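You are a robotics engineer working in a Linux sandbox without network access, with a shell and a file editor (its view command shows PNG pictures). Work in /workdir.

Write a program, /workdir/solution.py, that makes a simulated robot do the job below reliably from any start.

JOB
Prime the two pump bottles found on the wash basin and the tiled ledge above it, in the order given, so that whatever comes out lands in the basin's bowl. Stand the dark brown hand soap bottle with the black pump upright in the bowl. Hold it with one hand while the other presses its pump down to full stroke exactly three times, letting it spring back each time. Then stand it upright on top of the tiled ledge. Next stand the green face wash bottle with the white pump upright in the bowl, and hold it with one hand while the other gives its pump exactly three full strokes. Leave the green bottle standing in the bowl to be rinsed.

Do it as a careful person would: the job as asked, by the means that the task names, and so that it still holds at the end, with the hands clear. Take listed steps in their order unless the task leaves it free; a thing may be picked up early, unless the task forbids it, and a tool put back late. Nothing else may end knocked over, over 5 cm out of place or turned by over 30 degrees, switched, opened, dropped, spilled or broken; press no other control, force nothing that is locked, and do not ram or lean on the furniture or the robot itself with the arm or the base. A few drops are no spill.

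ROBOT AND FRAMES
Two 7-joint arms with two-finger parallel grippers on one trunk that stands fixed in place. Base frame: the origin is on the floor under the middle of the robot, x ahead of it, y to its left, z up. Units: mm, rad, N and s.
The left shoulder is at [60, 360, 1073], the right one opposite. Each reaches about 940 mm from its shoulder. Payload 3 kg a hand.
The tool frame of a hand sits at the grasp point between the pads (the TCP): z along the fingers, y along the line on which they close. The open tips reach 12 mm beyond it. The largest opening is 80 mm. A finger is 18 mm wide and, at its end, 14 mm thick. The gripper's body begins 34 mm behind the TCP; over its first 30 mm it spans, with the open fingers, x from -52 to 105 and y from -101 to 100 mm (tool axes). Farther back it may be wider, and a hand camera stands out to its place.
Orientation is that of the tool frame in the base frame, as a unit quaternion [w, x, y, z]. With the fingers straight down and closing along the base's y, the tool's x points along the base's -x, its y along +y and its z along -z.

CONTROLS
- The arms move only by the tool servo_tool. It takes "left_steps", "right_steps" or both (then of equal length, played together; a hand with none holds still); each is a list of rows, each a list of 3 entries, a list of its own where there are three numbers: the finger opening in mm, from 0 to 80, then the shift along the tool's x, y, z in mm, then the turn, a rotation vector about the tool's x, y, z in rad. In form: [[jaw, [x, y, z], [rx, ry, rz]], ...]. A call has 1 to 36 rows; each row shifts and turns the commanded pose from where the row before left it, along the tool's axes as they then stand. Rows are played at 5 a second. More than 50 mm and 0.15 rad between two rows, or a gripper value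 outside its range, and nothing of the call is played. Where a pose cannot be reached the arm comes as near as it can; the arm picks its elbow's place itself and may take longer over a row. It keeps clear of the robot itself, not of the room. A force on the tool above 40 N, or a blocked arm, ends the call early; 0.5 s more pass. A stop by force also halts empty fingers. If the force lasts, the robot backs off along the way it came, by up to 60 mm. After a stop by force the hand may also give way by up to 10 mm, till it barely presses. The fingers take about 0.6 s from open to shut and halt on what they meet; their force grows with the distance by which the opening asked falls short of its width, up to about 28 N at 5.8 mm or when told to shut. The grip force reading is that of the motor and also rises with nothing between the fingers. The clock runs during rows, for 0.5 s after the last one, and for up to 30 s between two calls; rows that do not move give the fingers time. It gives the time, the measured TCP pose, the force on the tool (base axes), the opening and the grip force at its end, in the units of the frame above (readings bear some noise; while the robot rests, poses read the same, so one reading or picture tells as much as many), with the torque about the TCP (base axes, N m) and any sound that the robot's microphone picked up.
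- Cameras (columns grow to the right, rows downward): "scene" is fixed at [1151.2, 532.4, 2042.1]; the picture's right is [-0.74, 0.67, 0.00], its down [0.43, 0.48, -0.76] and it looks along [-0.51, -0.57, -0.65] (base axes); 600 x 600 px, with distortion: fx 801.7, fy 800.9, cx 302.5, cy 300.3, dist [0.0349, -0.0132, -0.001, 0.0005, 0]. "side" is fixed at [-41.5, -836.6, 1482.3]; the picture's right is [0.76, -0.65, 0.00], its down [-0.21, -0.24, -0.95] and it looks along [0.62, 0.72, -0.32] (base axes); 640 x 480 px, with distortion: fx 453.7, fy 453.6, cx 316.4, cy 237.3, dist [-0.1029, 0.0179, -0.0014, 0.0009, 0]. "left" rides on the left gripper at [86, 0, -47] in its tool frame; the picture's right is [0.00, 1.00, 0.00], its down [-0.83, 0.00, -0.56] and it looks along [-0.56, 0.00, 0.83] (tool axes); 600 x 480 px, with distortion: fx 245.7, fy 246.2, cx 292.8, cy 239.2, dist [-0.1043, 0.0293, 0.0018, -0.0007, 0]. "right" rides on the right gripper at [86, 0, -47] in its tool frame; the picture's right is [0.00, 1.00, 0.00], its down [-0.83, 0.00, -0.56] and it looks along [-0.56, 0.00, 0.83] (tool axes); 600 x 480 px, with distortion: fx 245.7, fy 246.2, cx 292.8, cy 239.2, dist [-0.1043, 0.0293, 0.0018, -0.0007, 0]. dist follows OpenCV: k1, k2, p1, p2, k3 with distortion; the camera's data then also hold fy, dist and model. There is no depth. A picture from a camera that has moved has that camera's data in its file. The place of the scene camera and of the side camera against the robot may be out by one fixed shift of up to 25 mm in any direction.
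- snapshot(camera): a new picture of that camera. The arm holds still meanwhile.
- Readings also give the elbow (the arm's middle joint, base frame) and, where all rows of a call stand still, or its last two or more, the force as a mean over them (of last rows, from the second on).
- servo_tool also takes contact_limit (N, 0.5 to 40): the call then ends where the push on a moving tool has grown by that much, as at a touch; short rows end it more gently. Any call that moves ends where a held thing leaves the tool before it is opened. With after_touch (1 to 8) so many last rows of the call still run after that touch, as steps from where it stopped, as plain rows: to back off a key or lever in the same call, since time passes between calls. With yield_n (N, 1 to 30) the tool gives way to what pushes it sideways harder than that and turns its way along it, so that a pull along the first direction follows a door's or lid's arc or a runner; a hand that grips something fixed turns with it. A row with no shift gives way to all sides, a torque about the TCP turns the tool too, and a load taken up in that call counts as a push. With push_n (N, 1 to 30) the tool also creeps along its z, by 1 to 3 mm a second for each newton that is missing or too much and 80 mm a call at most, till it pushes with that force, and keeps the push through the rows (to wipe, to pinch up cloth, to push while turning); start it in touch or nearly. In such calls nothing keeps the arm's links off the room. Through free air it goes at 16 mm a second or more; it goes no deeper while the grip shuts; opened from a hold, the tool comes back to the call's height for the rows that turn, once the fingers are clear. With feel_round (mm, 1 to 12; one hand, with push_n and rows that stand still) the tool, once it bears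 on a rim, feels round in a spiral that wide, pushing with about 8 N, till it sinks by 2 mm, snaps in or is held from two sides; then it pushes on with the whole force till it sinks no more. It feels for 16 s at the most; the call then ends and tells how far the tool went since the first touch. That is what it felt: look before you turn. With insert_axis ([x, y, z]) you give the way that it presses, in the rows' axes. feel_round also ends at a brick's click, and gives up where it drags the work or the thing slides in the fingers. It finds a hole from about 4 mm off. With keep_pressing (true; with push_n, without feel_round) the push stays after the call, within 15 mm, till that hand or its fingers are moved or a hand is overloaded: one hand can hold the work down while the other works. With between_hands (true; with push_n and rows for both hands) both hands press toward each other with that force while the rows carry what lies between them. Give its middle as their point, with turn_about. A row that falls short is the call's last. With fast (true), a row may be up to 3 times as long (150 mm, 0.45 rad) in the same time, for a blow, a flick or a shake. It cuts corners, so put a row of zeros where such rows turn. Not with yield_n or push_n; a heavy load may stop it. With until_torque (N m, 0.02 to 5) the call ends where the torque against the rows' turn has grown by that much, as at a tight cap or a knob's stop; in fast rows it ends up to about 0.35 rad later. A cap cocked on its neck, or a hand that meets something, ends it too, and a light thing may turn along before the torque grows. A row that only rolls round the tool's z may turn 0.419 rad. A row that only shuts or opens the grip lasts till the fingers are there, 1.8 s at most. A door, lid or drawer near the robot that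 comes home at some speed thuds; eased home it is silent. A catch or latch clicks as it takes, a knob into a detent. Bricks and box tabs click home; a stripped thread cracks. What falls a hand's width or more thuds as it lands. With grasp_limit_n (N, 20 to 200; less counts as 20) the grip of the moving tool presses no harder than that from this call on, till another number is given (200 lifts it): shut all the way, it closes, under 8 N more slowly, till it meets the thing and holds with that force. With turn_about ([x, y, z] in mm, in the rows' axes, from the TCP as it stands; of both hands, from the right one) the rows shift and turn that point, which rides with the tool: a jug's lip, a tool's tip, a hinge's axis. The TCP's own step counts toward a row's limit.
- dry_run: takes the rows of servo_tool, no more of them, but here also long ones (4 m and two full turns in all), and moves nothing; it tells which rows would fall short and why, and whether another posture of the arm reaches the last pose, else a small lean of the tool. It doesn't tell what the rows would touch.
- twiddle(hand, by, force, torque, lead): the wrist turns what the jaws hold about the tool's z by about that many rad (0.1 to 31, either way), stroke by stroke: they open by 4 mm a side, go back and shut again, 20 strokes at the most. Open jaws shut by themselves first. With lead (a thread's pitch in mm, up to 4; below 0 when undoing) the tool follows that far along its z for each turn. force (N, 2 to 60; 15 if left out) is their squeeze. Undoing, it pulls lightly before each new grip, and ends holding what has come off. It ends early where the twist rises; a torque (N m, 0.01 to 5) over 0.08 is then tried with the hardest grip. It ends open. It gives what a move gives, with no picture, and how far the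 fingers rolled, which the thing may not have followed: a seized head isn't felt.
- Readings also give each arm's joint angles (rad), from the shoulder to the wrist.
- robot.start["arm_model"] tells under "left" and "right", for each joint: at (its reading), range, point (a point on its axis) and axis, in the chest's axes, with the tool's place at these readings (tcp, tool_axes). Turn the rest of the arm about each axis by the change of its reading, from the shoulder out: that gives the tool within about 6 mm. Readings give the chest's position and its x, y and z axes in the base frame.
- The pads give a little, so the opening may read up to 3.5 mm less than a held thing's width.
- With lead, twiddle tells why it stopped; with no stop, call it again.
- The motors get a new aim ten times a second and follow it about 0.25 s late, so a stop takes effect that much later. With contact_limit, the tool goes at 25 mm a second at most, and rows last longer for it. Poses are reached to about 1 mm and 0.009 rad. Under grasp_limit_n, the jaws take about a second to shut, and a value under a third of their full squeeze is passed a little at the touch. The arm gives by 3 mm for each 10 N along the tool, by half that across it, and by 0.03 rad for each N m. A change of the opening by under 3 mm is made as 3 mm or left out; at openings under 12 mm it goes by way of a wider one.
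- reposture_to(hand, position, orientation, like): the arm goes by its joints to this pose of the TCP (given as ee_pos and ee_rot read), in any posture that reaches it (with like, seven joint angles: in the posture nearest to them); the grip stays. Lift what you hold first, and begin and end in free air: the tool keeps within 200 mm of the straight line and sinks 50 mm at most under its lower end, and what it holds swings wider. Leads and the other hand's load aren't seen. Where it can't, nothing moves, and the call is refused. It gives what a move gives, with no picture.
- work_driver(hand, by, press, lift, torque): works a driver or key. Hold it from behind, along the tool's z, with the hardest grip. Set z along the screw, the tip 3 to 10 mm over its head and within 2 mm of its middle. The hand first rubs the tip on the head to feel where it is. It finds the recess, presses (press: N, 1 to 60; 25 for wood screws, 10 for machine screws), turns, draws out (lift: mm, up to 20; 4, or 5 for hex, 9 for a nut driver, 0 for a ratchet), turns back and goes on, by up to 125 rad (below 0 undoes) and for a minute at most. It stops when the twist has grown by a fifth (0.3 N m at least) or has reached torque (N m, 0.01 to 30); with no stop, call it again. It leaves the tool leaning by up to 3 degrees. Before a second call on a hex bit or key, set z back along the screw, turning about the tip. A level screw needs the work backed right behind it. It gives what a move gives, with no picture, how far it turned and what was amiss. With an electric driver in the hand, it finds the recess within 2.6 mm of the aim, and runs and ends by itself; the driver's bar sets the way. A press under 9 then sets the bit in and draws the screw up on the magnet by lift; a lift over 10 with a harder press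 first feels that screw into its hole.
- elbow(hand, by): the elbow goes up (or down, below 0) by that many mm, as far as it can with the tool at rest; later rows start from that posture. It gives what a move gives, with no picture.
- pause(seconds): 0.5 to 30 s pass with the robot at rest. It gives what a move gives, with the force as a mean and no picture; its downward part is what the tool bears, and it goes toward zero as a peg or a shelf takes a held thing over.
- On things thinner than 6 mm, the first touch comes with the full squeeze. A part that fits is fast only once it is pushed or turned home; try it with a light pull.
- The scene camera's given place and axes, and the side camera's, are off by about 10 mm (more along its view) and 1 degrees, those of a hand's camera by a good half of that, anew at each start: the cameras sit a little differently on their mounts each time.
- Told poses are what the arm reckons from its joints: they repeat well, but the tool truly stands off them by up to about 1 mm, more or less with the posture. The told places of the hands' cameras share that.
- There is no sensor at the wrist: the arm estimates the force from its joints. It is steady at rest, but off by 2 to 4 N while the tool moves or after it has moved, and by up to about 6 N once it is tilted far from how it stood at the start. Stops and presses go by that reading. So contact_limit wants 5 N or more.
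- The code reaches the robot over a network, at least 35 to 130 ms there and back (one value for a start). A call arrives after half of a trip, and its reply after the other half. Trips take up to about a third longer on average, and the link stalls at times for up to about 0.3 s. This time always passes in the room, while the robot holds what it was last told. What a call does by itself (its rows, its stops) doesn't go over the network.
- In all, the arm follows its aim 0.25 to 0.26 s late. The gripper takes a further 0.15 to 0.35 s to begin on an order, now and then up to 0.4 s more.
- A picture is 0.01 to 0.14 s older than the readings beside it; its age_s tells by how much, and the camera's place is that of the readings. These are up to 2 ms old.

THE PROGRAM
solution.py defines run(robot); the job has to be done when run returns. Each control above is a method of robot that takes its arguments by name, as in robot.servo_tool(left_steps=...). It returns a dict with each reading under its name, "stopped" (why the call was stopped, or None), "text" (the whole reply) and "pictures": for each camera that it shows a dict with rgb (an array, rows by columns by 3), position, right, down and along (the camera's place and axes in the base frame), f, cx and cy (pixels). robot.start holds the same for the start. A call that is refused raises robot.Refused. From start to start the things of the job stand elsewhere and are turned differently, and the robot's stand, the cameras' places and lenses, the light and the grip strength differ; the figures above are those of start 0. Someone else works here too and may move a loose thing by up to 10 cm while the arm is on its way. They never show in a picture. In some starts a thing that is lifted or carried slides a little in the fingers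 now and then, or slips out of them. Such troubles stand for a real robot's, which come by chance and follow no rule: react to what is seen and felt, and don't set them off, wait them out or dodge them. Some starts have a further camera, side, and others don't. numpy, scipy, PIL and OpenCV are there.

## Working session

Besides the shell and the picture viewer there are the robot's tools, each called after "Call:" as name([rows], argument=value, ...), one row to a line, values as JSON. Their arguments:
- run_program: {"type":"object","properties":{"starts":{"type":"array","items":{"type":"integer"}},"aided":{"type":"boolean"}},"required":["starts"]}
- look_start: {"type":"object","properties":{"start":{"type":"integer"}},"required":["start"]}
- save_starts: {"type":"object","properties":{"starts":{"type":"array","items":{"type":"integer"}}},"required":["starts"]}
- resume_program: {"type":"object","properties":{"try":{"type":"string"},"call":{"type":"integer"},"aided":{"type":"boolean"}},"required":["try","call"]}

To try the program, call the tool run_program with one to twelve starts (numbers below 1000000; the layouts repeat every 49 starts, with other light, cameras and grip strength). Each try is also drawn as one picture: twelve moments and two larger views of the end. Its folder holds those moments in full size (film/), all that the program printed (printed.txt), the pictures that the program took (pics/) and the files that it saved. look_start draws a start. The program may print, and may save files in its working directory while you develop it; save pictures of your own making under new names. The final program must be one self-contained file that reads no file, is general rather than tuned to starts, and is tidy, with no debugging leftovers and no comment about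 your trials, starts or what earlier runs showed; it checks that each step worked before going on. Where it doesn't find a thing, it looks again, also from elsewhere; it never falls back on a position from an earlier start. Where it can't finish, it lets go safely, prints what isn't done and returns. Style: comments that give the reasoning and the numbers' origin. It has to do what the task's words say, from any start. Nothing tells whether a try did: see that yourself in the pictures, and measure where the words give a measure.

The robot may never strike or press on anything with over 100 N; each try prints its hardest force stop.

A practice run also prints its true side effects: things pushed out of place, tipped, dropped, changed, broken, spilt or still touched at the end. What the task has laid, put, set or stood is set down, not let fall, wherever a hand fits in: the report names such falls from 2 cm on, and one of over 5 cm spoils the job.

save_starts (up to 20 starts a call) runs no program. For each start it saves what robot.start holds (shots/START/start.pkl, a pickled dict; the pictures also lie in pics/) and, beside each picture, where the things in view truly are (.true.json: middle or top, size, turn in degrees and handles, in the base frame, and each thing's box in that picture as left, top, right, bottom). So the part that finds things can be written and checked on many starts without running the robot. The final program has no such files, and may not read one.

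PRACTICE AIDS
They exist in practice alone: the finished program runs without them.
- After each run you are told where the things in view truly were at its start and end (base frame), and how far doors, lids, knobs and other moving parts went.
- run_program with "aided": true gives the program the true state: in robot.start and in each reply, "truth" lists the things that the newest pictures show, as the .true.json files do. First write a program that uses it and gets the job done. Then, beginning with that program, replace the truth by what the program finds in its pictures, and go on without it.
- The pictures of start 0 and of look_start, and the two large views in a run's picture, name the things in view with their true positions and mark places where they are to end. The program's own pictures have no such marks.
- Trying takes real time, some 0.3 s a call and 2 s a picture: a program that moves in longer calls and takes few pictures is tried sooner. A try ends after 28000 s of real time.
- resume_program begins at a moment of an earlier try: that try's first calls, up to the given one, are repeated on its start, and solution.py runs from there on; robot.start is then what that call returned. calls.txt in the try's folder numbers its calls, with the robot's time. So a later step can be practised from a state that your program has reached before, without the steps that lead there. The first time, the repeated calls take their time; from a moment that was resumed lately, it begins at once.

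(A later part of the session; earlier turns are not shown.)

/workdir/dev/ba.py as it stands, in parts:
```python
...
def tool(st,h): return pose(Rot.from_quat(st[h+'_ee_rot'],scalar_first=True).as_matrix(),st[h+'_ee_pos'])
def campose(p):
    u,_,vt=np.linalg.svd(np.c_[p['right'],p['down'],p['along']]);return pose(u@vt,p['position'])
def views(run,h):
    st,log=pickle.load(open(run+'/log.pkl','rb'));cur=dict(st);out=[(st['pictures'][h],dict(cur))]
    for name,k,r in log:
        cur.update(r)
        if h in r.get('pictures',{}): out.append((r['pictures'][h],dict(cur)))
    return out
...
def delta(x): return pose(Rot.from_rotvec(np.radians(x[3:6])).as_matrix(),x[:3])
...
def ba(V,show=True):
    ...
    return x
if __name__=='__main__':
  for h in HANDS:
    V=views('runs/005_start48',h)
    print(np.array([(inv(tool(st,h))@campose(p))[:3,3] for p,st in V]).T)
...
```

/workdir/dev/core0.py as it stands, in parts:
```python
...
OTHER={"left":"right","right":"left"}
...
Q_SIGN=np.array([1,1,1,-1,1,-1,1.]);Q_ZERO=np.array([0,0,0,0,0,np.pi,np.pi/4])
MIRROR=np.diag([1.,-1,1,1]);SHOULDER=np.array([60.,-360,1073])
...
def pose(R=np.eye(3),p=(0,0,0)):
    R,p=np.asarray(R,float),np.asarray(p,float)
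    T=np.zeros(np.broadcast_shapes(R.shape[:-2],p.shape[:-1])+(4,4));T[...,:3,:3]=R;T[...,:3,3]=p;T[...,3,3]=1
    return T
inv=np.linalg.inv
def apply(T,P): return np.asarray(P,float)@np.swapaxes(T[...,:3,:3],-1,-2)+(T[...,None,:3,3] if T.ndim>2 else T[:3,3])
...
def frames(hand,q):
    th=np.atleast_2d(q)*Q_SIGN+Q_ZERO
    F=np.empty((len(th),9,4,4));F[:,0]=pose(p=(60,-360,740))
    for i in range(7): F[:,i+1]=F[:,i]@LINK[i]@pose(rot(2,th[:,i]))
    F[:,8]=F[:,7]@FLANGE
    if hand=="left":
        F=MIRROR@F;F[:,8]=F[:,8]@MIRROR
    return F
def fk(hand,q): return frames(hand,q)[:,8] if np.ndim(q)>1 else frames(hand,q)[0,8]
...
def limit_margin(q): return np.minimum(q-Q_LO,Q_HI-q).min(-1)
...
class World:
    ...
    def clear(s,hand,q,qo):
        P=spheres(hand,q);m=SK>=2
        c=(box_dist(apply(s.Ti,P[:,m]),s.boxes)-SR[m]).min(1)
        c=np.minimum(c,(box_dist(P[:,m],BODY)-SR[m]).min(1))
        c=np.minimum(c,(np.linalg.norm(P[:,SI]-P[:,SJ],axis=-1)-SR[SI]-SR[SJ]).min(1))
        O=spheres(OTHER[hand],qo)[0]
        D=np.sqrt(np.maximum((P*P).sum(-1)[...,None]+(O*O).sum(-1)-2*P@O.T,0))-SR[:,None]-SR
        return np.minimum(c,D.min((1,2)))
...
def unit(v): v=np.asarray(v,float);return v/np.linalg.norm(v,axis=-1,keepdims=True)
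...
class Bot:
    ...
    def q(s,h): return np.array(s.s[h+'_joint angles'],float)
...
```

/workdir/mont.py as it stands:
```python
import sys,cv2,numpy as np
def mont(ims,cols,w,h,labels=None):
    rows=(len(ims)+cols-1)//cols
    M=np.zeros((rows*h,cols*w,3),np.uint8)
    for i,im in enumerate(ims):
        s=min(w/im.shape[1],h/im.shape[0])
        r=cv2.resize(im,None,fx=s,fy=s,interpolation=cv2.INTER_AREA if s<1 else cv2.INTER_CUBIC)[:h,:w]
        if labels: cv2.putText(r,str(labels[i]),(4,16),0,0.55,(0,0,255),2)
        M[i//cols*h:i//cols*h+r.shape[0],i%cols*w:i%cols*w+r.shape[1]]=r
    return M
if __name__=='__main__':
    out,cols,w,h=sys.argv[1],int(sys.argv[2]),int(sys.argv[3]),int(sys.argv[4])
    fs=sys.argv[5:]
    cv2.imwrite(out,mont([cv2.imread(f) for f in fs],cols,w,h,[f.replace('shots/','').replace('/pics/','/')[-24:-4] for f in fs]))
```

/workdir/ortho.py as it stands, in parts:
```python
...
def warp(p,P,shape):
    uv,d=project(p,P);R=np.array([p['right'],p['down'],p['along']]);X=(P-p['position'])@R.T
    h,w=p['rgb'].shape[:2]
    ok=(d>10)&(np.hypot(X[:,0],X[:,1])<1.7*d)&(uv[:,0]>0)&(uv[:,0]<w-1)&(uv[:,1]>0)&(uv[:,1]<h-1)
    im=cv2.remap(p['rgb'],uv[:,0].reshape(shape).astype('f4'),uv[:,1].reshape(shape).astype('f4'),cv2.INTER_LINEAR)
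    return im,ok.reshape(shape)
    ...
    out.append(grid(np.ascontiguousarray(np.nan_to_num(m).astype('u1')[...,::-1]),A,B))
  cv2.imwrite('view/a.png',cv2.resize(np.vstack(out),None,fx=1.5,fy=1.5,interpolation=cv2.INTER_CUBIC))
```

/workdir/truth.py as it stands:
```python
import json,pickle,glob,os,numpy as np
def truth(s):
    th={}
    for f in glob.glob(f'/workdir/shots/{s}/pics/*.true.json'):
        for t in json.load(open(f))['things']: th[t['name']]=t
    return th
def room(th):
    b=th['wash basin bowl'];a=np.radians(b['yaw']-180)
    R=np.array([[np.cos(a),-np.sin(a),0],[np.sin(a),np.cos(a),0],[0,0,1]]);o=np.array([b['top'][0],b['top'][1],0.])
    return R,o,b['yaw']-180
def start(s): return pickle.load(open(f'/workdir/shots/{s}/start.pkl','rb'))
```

```bash
cd /workdir; cat > dev/meas.py <<'E'
from ba import *
from ortho import warp
from mont import mont
def corr(p,x):
    T=campose(p)@delta(x);q=dict(p);q['position']=T[:3,3];q['right'],q['down'],q['along']=T[:3,:3].T;return q
def rect(p,o,a,b,A,B,res=.25,step=10,gamma=.7):
    xs=np.arange(A[0],A[1],res);ys=np.arange(B[1],B[0],-res);X,Y=np.meshgrid(xs,ys)
    im,ok=warp(p,np.array(o)+X.reshape(-1,1)*a+Y.reshape(-1,1)*np.array(b),X.shape);im=np.ascontiguousarray((255*(im[...,::-1]/255)**gamma).astype('u1'))
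    for i,x in enumerate(xs):
        if abs(x/step-round(x/step))<1e-6:
            im[::5,i]=(0,0,255)
            if round(x/step)%2==0:cv2.putText(im,str(int(x)),(i-10,12),0,.4,(255,0,0))
    for i,y in enumerate(ys):
        if abs(y/step-round(y/step))<1e-6: im[i,::5]=(0,0,255);cv2.putText(im,str(int(y)),(1,i-2),0,.4,(255,0,0))
    return im
VR=[(corr(p,np.load('dev/x48right.npy')),st) for p,st in views('runs/005_start48','right')]
VL=[(corr(p,np.load('dev/x48left.npy')),st) for p,st in views('runs/005_start48','left')]
if __name__=='__main__':
    out=[]
    for V,i,o in((VR,4,(615,-42,880)),(VR,5,(615,-42,880)),(VL,8,(761,231,1195)),(VL,9,(761,231,1195))):
        p=V[i][0];d=unit((np.array(o)-p['position'])*[1,1,0]);print(p['position']-o)
        out.append(rect(p,o,np.cross(d,(0,0,1)),(0,0,1),(-50,50),(-10,180),res=.2))
    cv2.imwrite('view/a.png',np.hstack(out))
E
python3 dev/meas.py
```

```text
[-194.89    3.07  159.97]
[-149.11 -105.14  139.67]
[-179.      0.86  135.29]
[-146.4  -131.66  134.13]
```

View /workdir/view/a.png

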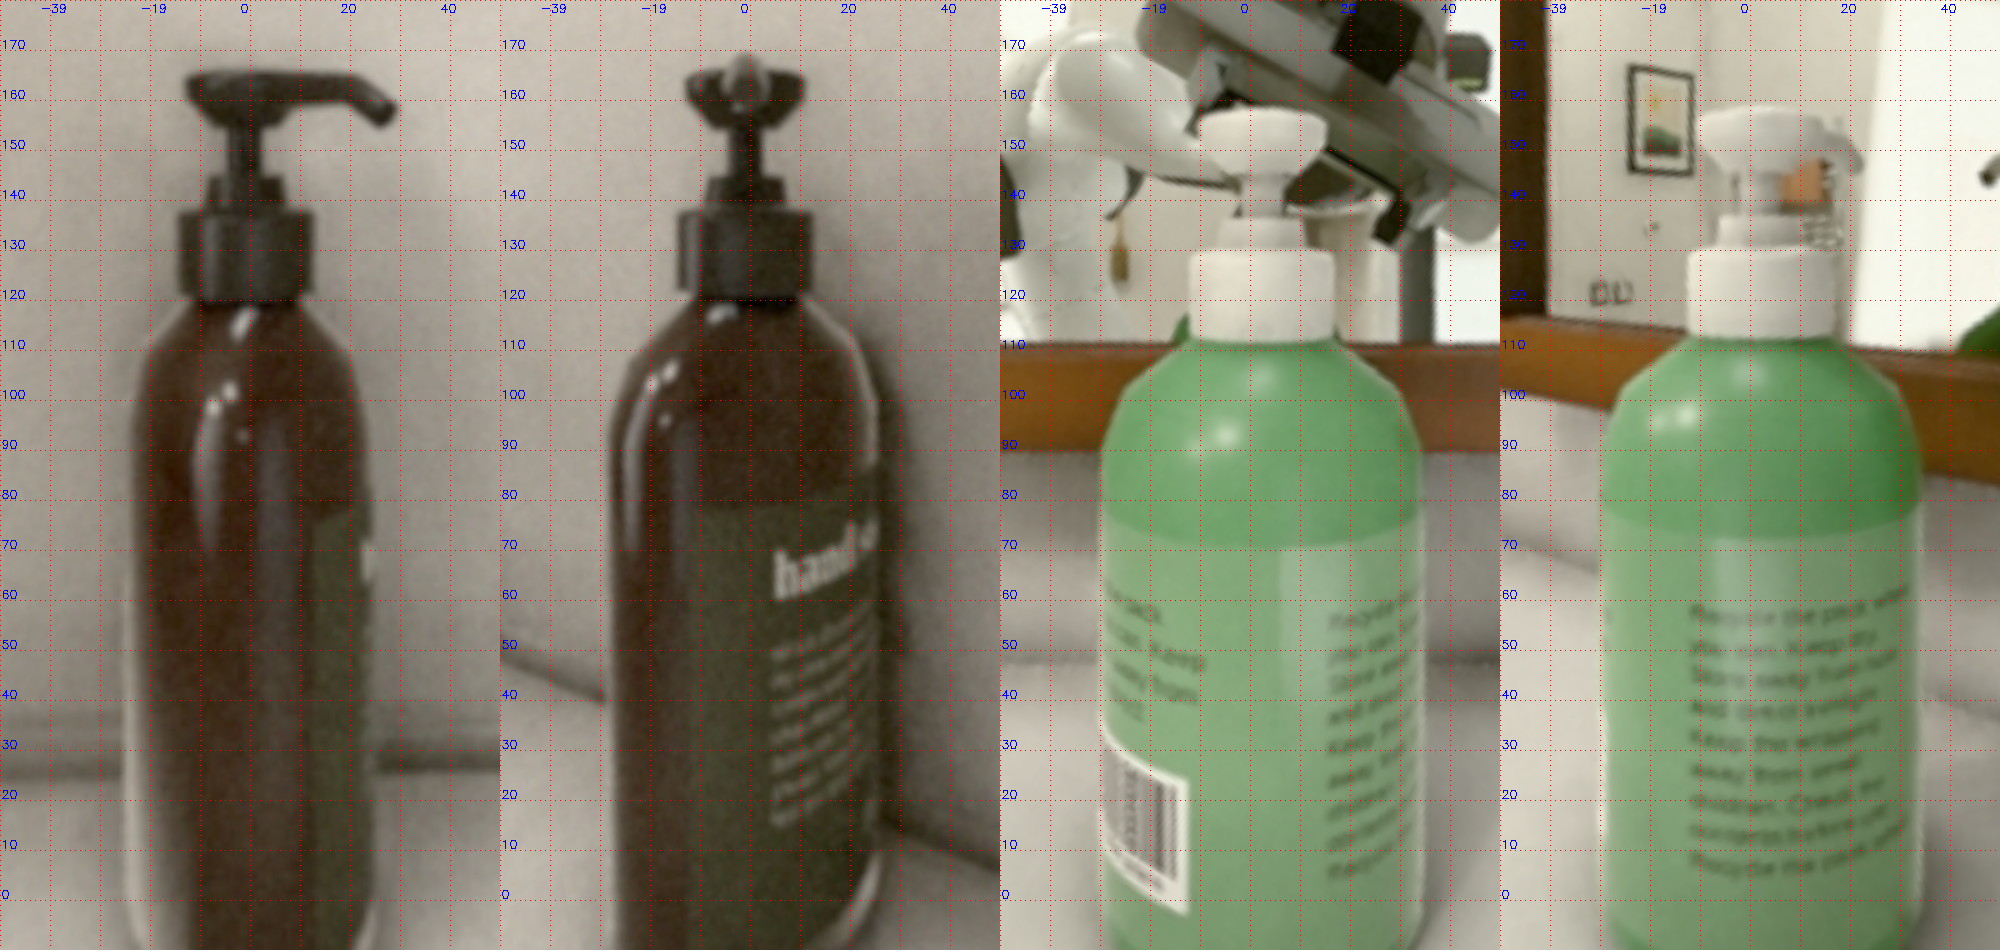

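```bash
cd /workdir; cat > dev/meas2.py <<'E'
from meas import *
out=[]
p,st=VL[2];T=tool(st,'right');print(apply(inv(T),p['position']))
out.append(rect(p,T[:3,3],T[:3,0],-T[:3,2],(-70,120),(-20,160),res=.25,gamma=1))
p,st=VR[5];print(p['position'])
out.append(rect(p,(360,117,880),np.array([1,0,0]),(0,0,1),(80,290),(-20,160),res=.25,gamma=1))
a=np.hstack(out)
p,st=VL[11];print(p['position'])
b=rect(VR[3][0],(360,105,1010),np.array([0,1,0]),(1,0,0),(-60,60),(80,290),res=.5,gamma=1)
c=rect(VR[3][0],(360,105,880),np.array([0,1,0]),(1,0,0),(-320,300),(80,290),res=.5,gamma=1,step=20)
b=np.hstack([b,c]);M=np.zeros((a.shape[0]+b.shape[0],max(a.shape[1],b.shape[1]),3),'u1');M[:a.shape[0],:a.shape[1]]=a;M[a.shape[0]:,:b.shape[1]]=b
cv2.imwrite('view/a.png',M)
E
python3 dev/meas2.py
```

```text
[ -0.42 227.64   3.43]
[ 465.89 -147.14 1019.67]
[ 453.21  351.79 1400.44]
```

View /workdir/view/a.png

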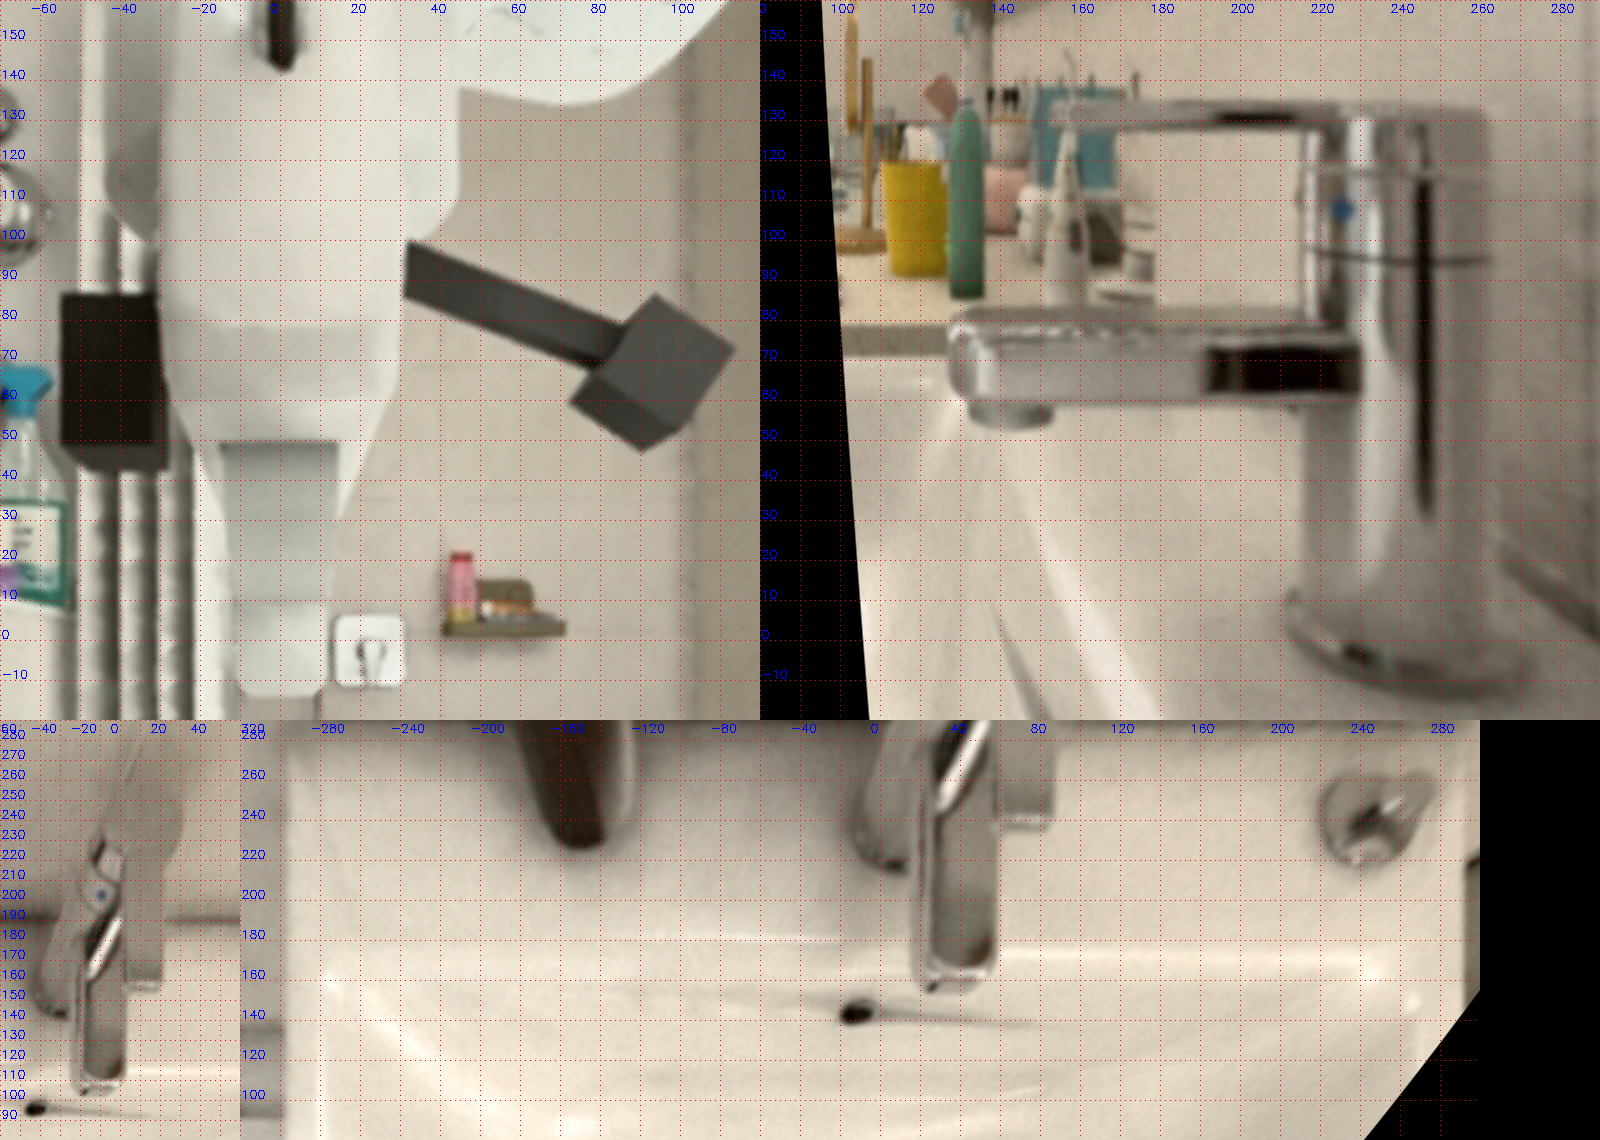

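```bash
cd /workdir; cat > dev/ctrl.py <<'E'
from ba import *
def jac(hand,q):
    F=frames("right",q)[0];a=F[1:8,:3,2]*Q_SIGN[:,None];J=np.r_[np.cross(a,F[8,:3,3]-F[1:8,:3,3]).T,a.T]
    return F[8],J
def follow(hand,q,T1,W,n=40):
    if hand=='left':T1=MIRROR@T1@MIRROR
    T0=fk('right',q);rv=Rot.from_matrix(T1[:3,:3]@T0[:3,:3].T).as_rotvec()
    for i in list(range(1,n+1))+[n]*2:
        p=T0[:3,3]+(T1[:3,3]-T0[:3,3])*i/n;R=Rot.from_rotvec(rv*i/n).as_matrix()@T0[:3,:3]
        T,J=jac(hand,q);e=np.r_[p-T[:3,3],Rot.from_matrix(R@T[:3,:3].T).as_rotvec()];q=q+W*(J.T@np.linalg.solve((J*W)@J.T,e))
    return q
if __name__=='__main__':
    st,log=pickle.load(open('runs/005_start48/log.pkl','rb'));cur=dict(st)
    for name,k,r in log:
        if name=='servo_tool':
            q0=np.array(cur['right_joint angles']);q1=np.array(r['right_joint angles'])
            if np.abs(q1-q0).max()>.17: print(q0,q1-q0,'err',follow('right',q0,fk('right',q1),np.ones(7))-q1,round(r['t']-cur['t'],1),len(k['right_steps']))
        cur.update(r)
E
cd dev; python3 -c "
import os;os.chdir('/workdir');import sys;sys.path.insert(0,'dev');exec(open('dev/ctrl.py').read())" | head -30; cd ..; cat > dev/meas3.py <<'E'
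from meas import *
out=[]
out.append(rect(VL[10][0],(360,105,1195),np.array([0,1,0]),(1,0,0),(-100,440),(250,520),res=.5,gamma=1.5,step=20))
out.append(rect(VL[6][0],(360,105,1195),np.array([0,1,0]),(1,0,0),(-100,440),(250,520),res=.5,gamma=1.5,step=20))
a=np.vstack(out)
out=[rect(VR[1][0],(650,105,0),np.array([0,-1,0]),(0,0,1),(0,300),(1050,1320),res=.5,gamma=1.5,step=20),rect(VR[4][0],(650,105,0),np.array([0,-1,0]),(0,0,1),(0,300),(1000,1270),res=.5,gamma=1.5,step=20)]
cv2.imwrite('view/a.png',np.hstack([a,np.vstack(out)]))
E
python3 dev/meas3.py
```

```text
[-0.94 -0.15  1.89  2.2   0.18  0.9   0.85] [-0.38 -0.39  0.43  0.03  0.5  -0.25 -0.33] err [ 0. -0. -0. -0.  0.  0. -0.] 2.4 9
[-0.96 -0.5   2.23  2.36  0.74  0.59  0.68] [-0.2  -0.02 -0.01 -0.02  0.01  0.02 -0.2 ] err [ 0. -0. -0. -0.  0.  0. -0.] 4.5 5
[-1.28 -0.65  2.38  2.28  0.92  0.56  0.37] [ 0.14  0.12 -0.17  0.05 -0.14  0.07  0.09] err [-0.01  0.01  0.01  0.   -0.01 -0.    0.01] 1.2 3
[-1.14 -0.53  2.21  2.33  0.78  0.62  0.47] [-0.07 -0.14  0.08 -0.25  0.    0.11  0.1 ] err [ 0. -0. -0. -0.  0.  0. -0.] 3.8 5
[-1.19 -0.68  2.27  2.09  0.8   0.75  0.56] [-0.09  0.09 -0.06  0.18  0.01 -0.08 -0.22] err [ 0. -0. -0. -0.  0.  0. -0.] 5.2 6
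[-1.34 -0.63  2.2   2.22  0.82  0.69  0.28] [ 0.18  0.06 -0.05  0.01 -0.07  0.03  0.19] err [ 0.01 -0.01 -0.01 -0.    0.01  0.   -0.  ] 1.6 5
[-1.16 -0.57  2.15  2.23  0.75  0.73  0.47] [ 0.37  0.24 -0.44 -0.04 -0.34  0.23  0.22] err [ 0. -0. -0. -0.  0.  0. -0.] 2.0 7
[-0.79 -0.33  1.71  2.18  0.41  0.96  0.69] [-0.62 -0.15  0.71  0.06  0.15 -0.35 -1.66] err [-0.01  0.01  0.01  0.   -0.01 -0.    0.01] 3.7 16
[-1.41 -0.48  2.42  2.24  0.56  0.6  -0.98] [ 0.01  0.12 -0.03  0.2  -0.02 -0.11 -0.06] err [ 0.01 -0.   -0.01 -0.    0.01  0.   -0.01] 3.0 4
[-1.4  -0.37  2.39  2.44  0.55  0.49 -1.03] [-0.1  -0.16  0.14 -0.06  0.23 -0.07 -0.17] err [-0.04  0.02  0.04  0.01 -0.05 -0.02  0.03] 4.9 22
[-1.5  -0.53  2.53  2.38  0.78  0.43 -1.2 ] [ 0.14  0.15 -0.18  0.05 -0.2   0.09  0.15] err [ 0.01 -0.   -0.01 -0.    0.01  0.   -0.01] 1.2 3
[-1.35 -0.33  2.32  2.5   0.56  0.47 -1.09] [-0.16 -0.16  0.21 -0.05  0.24 -0.09 -0.17] err [-0.01  0.    0.01  0.   -0.01 -0.    0.01] 4.9 22
[-1.51 -0.49  2.52  2.45  0.8   0.39 -1.26] [ 0.19  0.15 -0.23  0.06 -0.22  0.08  0.16] err [-0.01  0.    0.01  0.   -0.01 -0.    0.01] 1.1 3
[-1.31 -0.29  2.25  2.58  0.57  0.43 -1.14] [-0.22 -0.17  0.27 -0.06  0.27 -0.08 -0.2 ] err [ 0.01 -0.   -0.01 -0.    0.01  0.   -0.01] 4.7 22
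[-1.53 -0.46  2.52  2.52  0.84  0.35 -1.34] [ 0.23  0.16 -0.28  0.06 -0.28  0.08  0.21] err [-0.01  0.    0.01  0.   -0.01 -0.    0.01] 1.2 3
[-1.25 -0.19  2.09  2.73  0.48  0.36 -1.19] [-0.13 -0.52  0.33 -0.8   0.17  0.41  0.28] err [-0.  0.  0.  0. -0. -0.  0.] 11.7 14
[-1.37 -0.71  2.41  1.92  0.68  0.77 -0.92] [-0.04 -0.1   0.02 -0.19  0.    0.09  0.07] err [-0.01  0.    0.01  0.   -0.01 -0.    0.  ] 2.6 3
[-1.41 -0.82  2.43  1.73  0.68  0.86 -0.85] [ 0.13  0.33 -0.16  0.52 -0.06 -0.19 -0.17] err [-0.  0.  0.  0. -0. -0.  0.] 2.1 8
[-1.27 -0.49  2.27  2.24  0.62  0.67 -1.02] [ 0.32  0.33 -0.36 -0.05 -0.43  0.24  0.3 ] err [ 0. -0. -0. -0.  0.  0. -0.] 2.0 7
```

View /workdir/view/a.png

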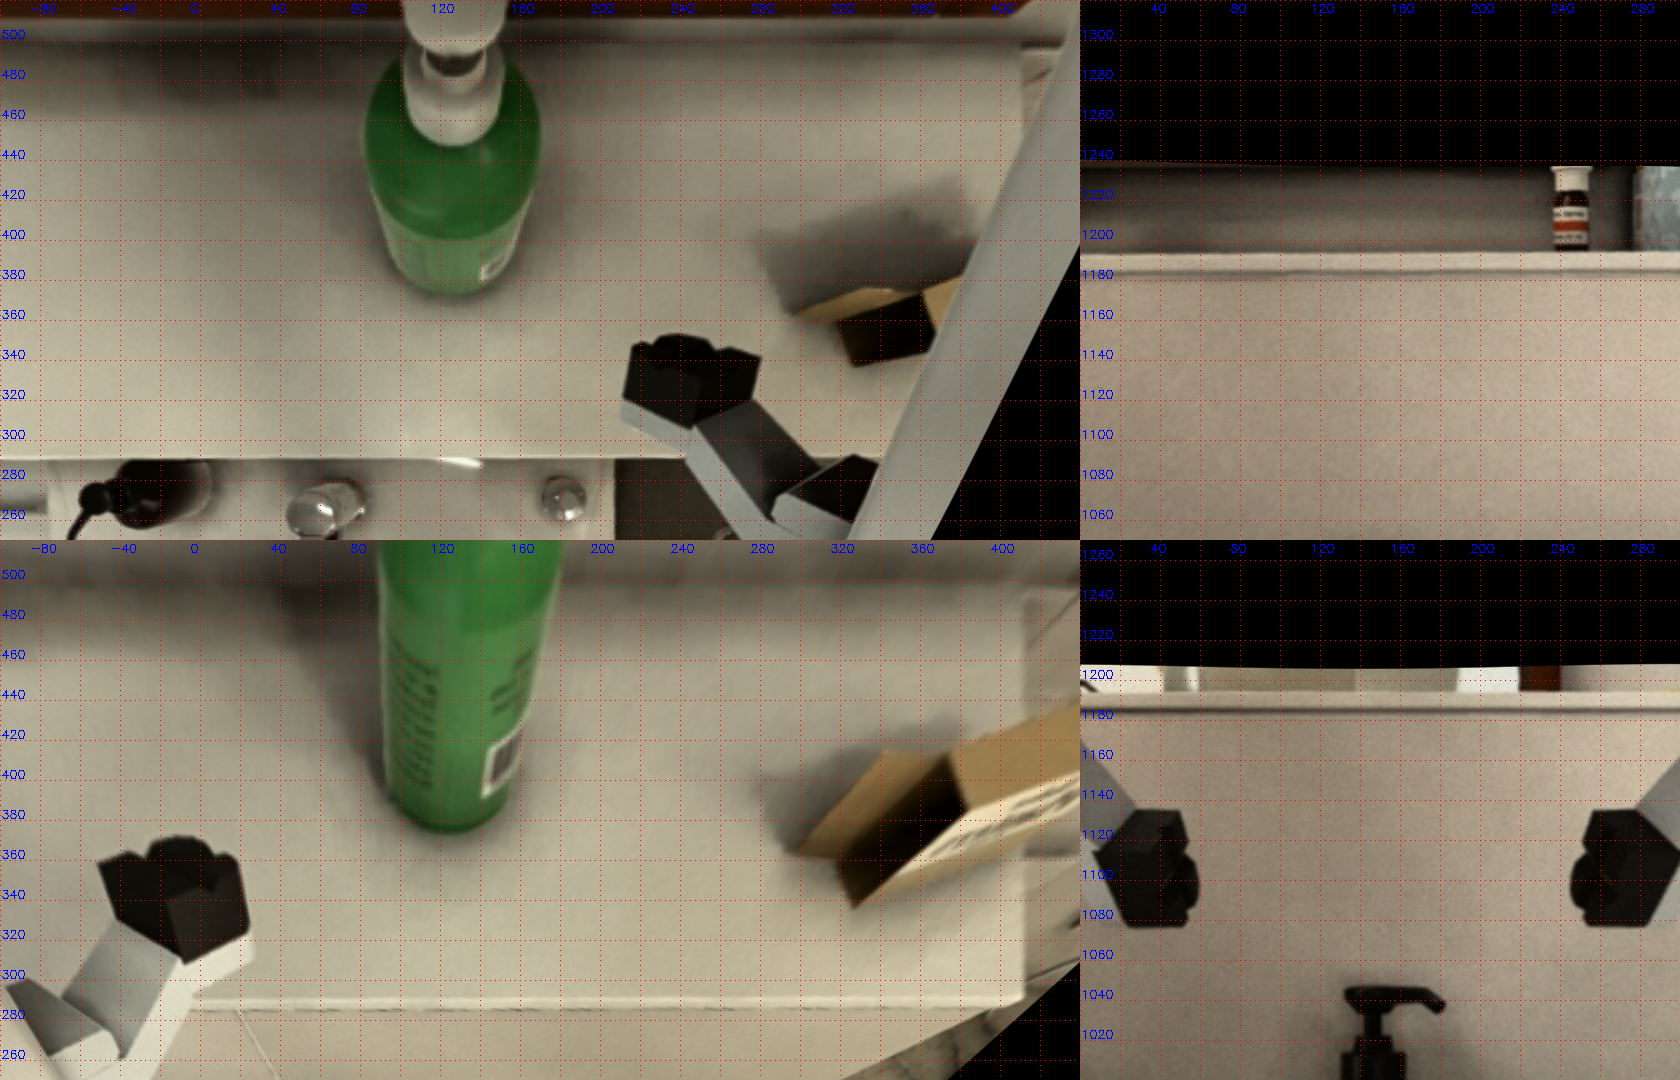

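```bash
cd /workdir
cat > dev/hops.py <<'E'
from ba import *
import sys
st,log=pickle.load(open(sys.argv[1]+'/log.pkl','rb'));cur=dict(st);w=World(pose(p=(3600,105,0)))
for name,k,r in log:
    if name=='reposture_to':
        h=k['hand'];q=np.array(k['like']);q1=np.array(r[h+'_joint angles']);qo=np.array(r[OTHER[h]+'_joint angles'])
        if np.abs(q1-q).max()>.045: print(h,q,q1-q,'clear %.0f %.0f lim %.2f t %.1f step %.2f'%(w.clear(h,q,qo)[0],w.clear(h,q1,qo)[0],limit_margin(q),r['t']-cur['t'],np.abs(q1-cur[h+'_joint angles']).max()))
    cur.update(r)
print(sum(n=='reposture_to' for n,_,_ in log))
E
python3 dev/hops.py runs/005_start48; ls -la --time-style=full-iso runs/005_start48 runs/005_start48/pics | awk '{print $7,$9}' | sort | sed -n '3,6p;$p'
```

```text
right [ 0.51 -0.33  0.23  1.61 -0.71  1.78  0.31] [ 1.05 -0.04 -0.72 -0.04 -0.3   0.24  0.17] clear 198 190 lim 1.34 t 2.4 step 1.04
right [-1.18 -0.14  1.93  2.03 -0.59  0.98  0.68] [ 0.08 -0.03 -0.09  0.    0.04 -0.02 -0.02] clear 154 145 lim 0.93 t 2.1 step 0.83
right [-1.03 -0.14  1.8   2.07 -0.77  0.97 -0.13] [-0.05  0.02  0.06 -0.01 -0.02  0.02  0.01] clear 151 156 lim 0.96 t 1.8 step 0.78
right [-1.04  0.26  1.78  2.63 -0.03 -0.2   0.31] [-0.   -0.01 -0.01 -0.   -0.06 -0.    0.05] clear 163 163 lim 0.38 t 1.0 step 0.15
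right [-1.05  0.23  1.82  2.62  0.04 -0.21  0.38] [ 0.   -0.01 -0.02  0.   -0.07 -0.    0.06] clear 163 163 lim 0.37 t 0.8 step 0.08
right [-1.04  0.18  1.84  2.61  0.1  -0.23  0.42] [-0.01 -0.01 -0.01 -0.   -0.08  0.    0.07] clear 167 168 lim 0.35 t 0.9 step 0.05
right [-1.08  0.13  1.85  2.51  0.01 -0.08  0.61] [-0.   -0.    0.02  0.    0.06 -0.   -0.06] clear 199 198 lim 0.50 t 1.2 step 0.15
right [-1.16 -0.4   2.03  1.92 -0.08  0.79  1.31] [ 0.04 -0.04 -0.06 -0.    0.06  0.   -0.04] clear 75 65 lim 0.77 t 1.7 step 0.70
right [-1.18 -0.55  2.08  1.77 -0.11  1.    1.47] [ 0.03 -0.04 -0.05 -0.    0.05  0.   -0.03] clear 42 33 lim 0.60 t 1.0 step 0.21
right [-1.07 -0.4   2.01  1.94  0.04  0.94  1.22] [ 0.03 -0.03 -0.04 -0.    0.05  0.   -0.03] clear 68 60 lim 0.85 t 1.1 step 0.16
right [-1.02 -0.13  1.98  2.2   0.15  0.9   0.87] [ 0.08 -0.02 -0.08  0.    0.04 -0.   -0.03] clear 145 138 lim 0.84 t 1.2 step 0.34
right [-0.54 -0.71  0.89  2.25  0.54  1.42  0.12] [ 0.05  0.03 -0.03  0.01 -0.03 -0.02  0.02] clear 59 70 lim 0.79 t 1.6 step 0.48
left [ 1.15 -0.17 -0.77  2.19  1.23  1.44 -1.24] [-0.05  0.01  0.04 -0.    0.01  0.01 -0.01] clear 25 26 lim 0.85 t 1.4 step 0.35
left [ 1.71 -0.66 -1.14  2.45  1.56  0.85 -1.66] [-0.04  0.05  0.02 -0.    0.02  0.05  0.  ] clear 17 18 lim 0.58 t 0.8 step 0.04
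left [ 1.7  -0.75 -1.09  2.53  1.71  0.74 -1.57] [-0.04  0.05  0.03  0.    0.03  0.05  0.  ] clear 15 15 lim 0.50 t 1.0 step 0.16
left [ 1.69 -0.95 -0.98  2.71  2.05  0.51 -1.39] [-0.07  0.07  0.05  0.02  0.01  0.08  0.05] clear 46 46 lim 0.33 t 1.2 step 0.32
left [ 1.34 -0.86 -0.77  2.44 -1.41  0.77 -1.38] [-0.07  0.04  0.03  0.01  0.04 -0.06 -0.01] clear 150 151 lim 0.59 t 1.9 step 0.86
left [ 1.28 -0.86 -0.72  2.37 -2.28  0.81 -1.39] [-0.08  0.05  0.04 -0.01  0.01 -0.05  0.05] clear 177 181 lim 0.58 t 2.0 step 0.89
left [ 1.47 -0.52 -0.8   2.02 -1.8   1.19 -0.84] [-0.12  0.05  0.06 -0.    0.05 -0.07  0.02] clear 241 237 lim 1.02 t 1.5 step 0.52
left [ 1.75 -0.24 -0.91  1.68 -1.34  1.63 -0.33] [-0.11  0.03  0.08  0.01  0.03 -0.03 -0.01] clear 229 228 lim 1.11 t 1.4 step 0.48
left [ 1.95 -0.29 -1.11  1.42 -1.05  1.66  0.27] [-0.06  0.03  0.03  0.    0.04 -0.03 -0.01] clear 233 236 lim 0.91 t 1.6 step 0.59
left [ 2.26 -0.36 -1.4   1.17 -0.79  1.73  0.87] [-0.03  0.05 -0.03  0.01  0.06 -0.03 -0.02] clear 239 243 lim 0.60 t 1.6 step 0.60
left [ 1.93 -0.5  -1.2   1.71 -1.33  1.23  0.57] [-0.06  0.06  0.    0.    0.07 -0.06 -0.01] clear 270 268 lim 0.94 t 1.8 step 0.54
left [ 1.7   0.07 -1.29  1.56 -0.7   1.11  1.47] [-0.05 -0.01  0.06 -0.   -0.01  0.    0.01] clear 208 210 lim 0.60 t 2.1 step 0.93
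left [ 1.56 -0.71 -1.11  1.68 -0.49  1.22  1.47] [-0.05  0.06 -0.    0.01  0.08 -0.03 -0.05] clear 252 248 lim 0.60 t 1.6 step 0.45
left [ 1.2  -0.98 -0.67  2.   -1.02  1.28  1.32] [-0.15  0.09  0.02  0.01  0.13 -0.11 -0.07] clear 226 217 lim 0.75 t 1.6 step 0.48
left [ 1.62 -0.86 -0.89  1.9  -0.74  0.98  1.21] [-0.06  0.05  0.01  0.01  0.08 -0.04 -0.04] clear 256 251 lim 0.86 t 1.7 step 0.51
left [ 2.2  -0.84 -1.13  1.78 -0.58  0.79  1.17] [-0.04  0.05 -0.01  0.01  0.08 -0.03 -0.05] clear 273 273 lim 0.67 t 1.7 step 0.60
left [ 1.35 -0.93 -1.24  2.56  0.03  1.1   1.47] [-0.02  0.05  0.02 -0.    0.05  0.   -0.05] clear 162 163 lim 0.48 t 2.3 step 0.83
62
 
 
 
00:00:00.000000000 000_left.json
04:11:44.677903157 ..
```

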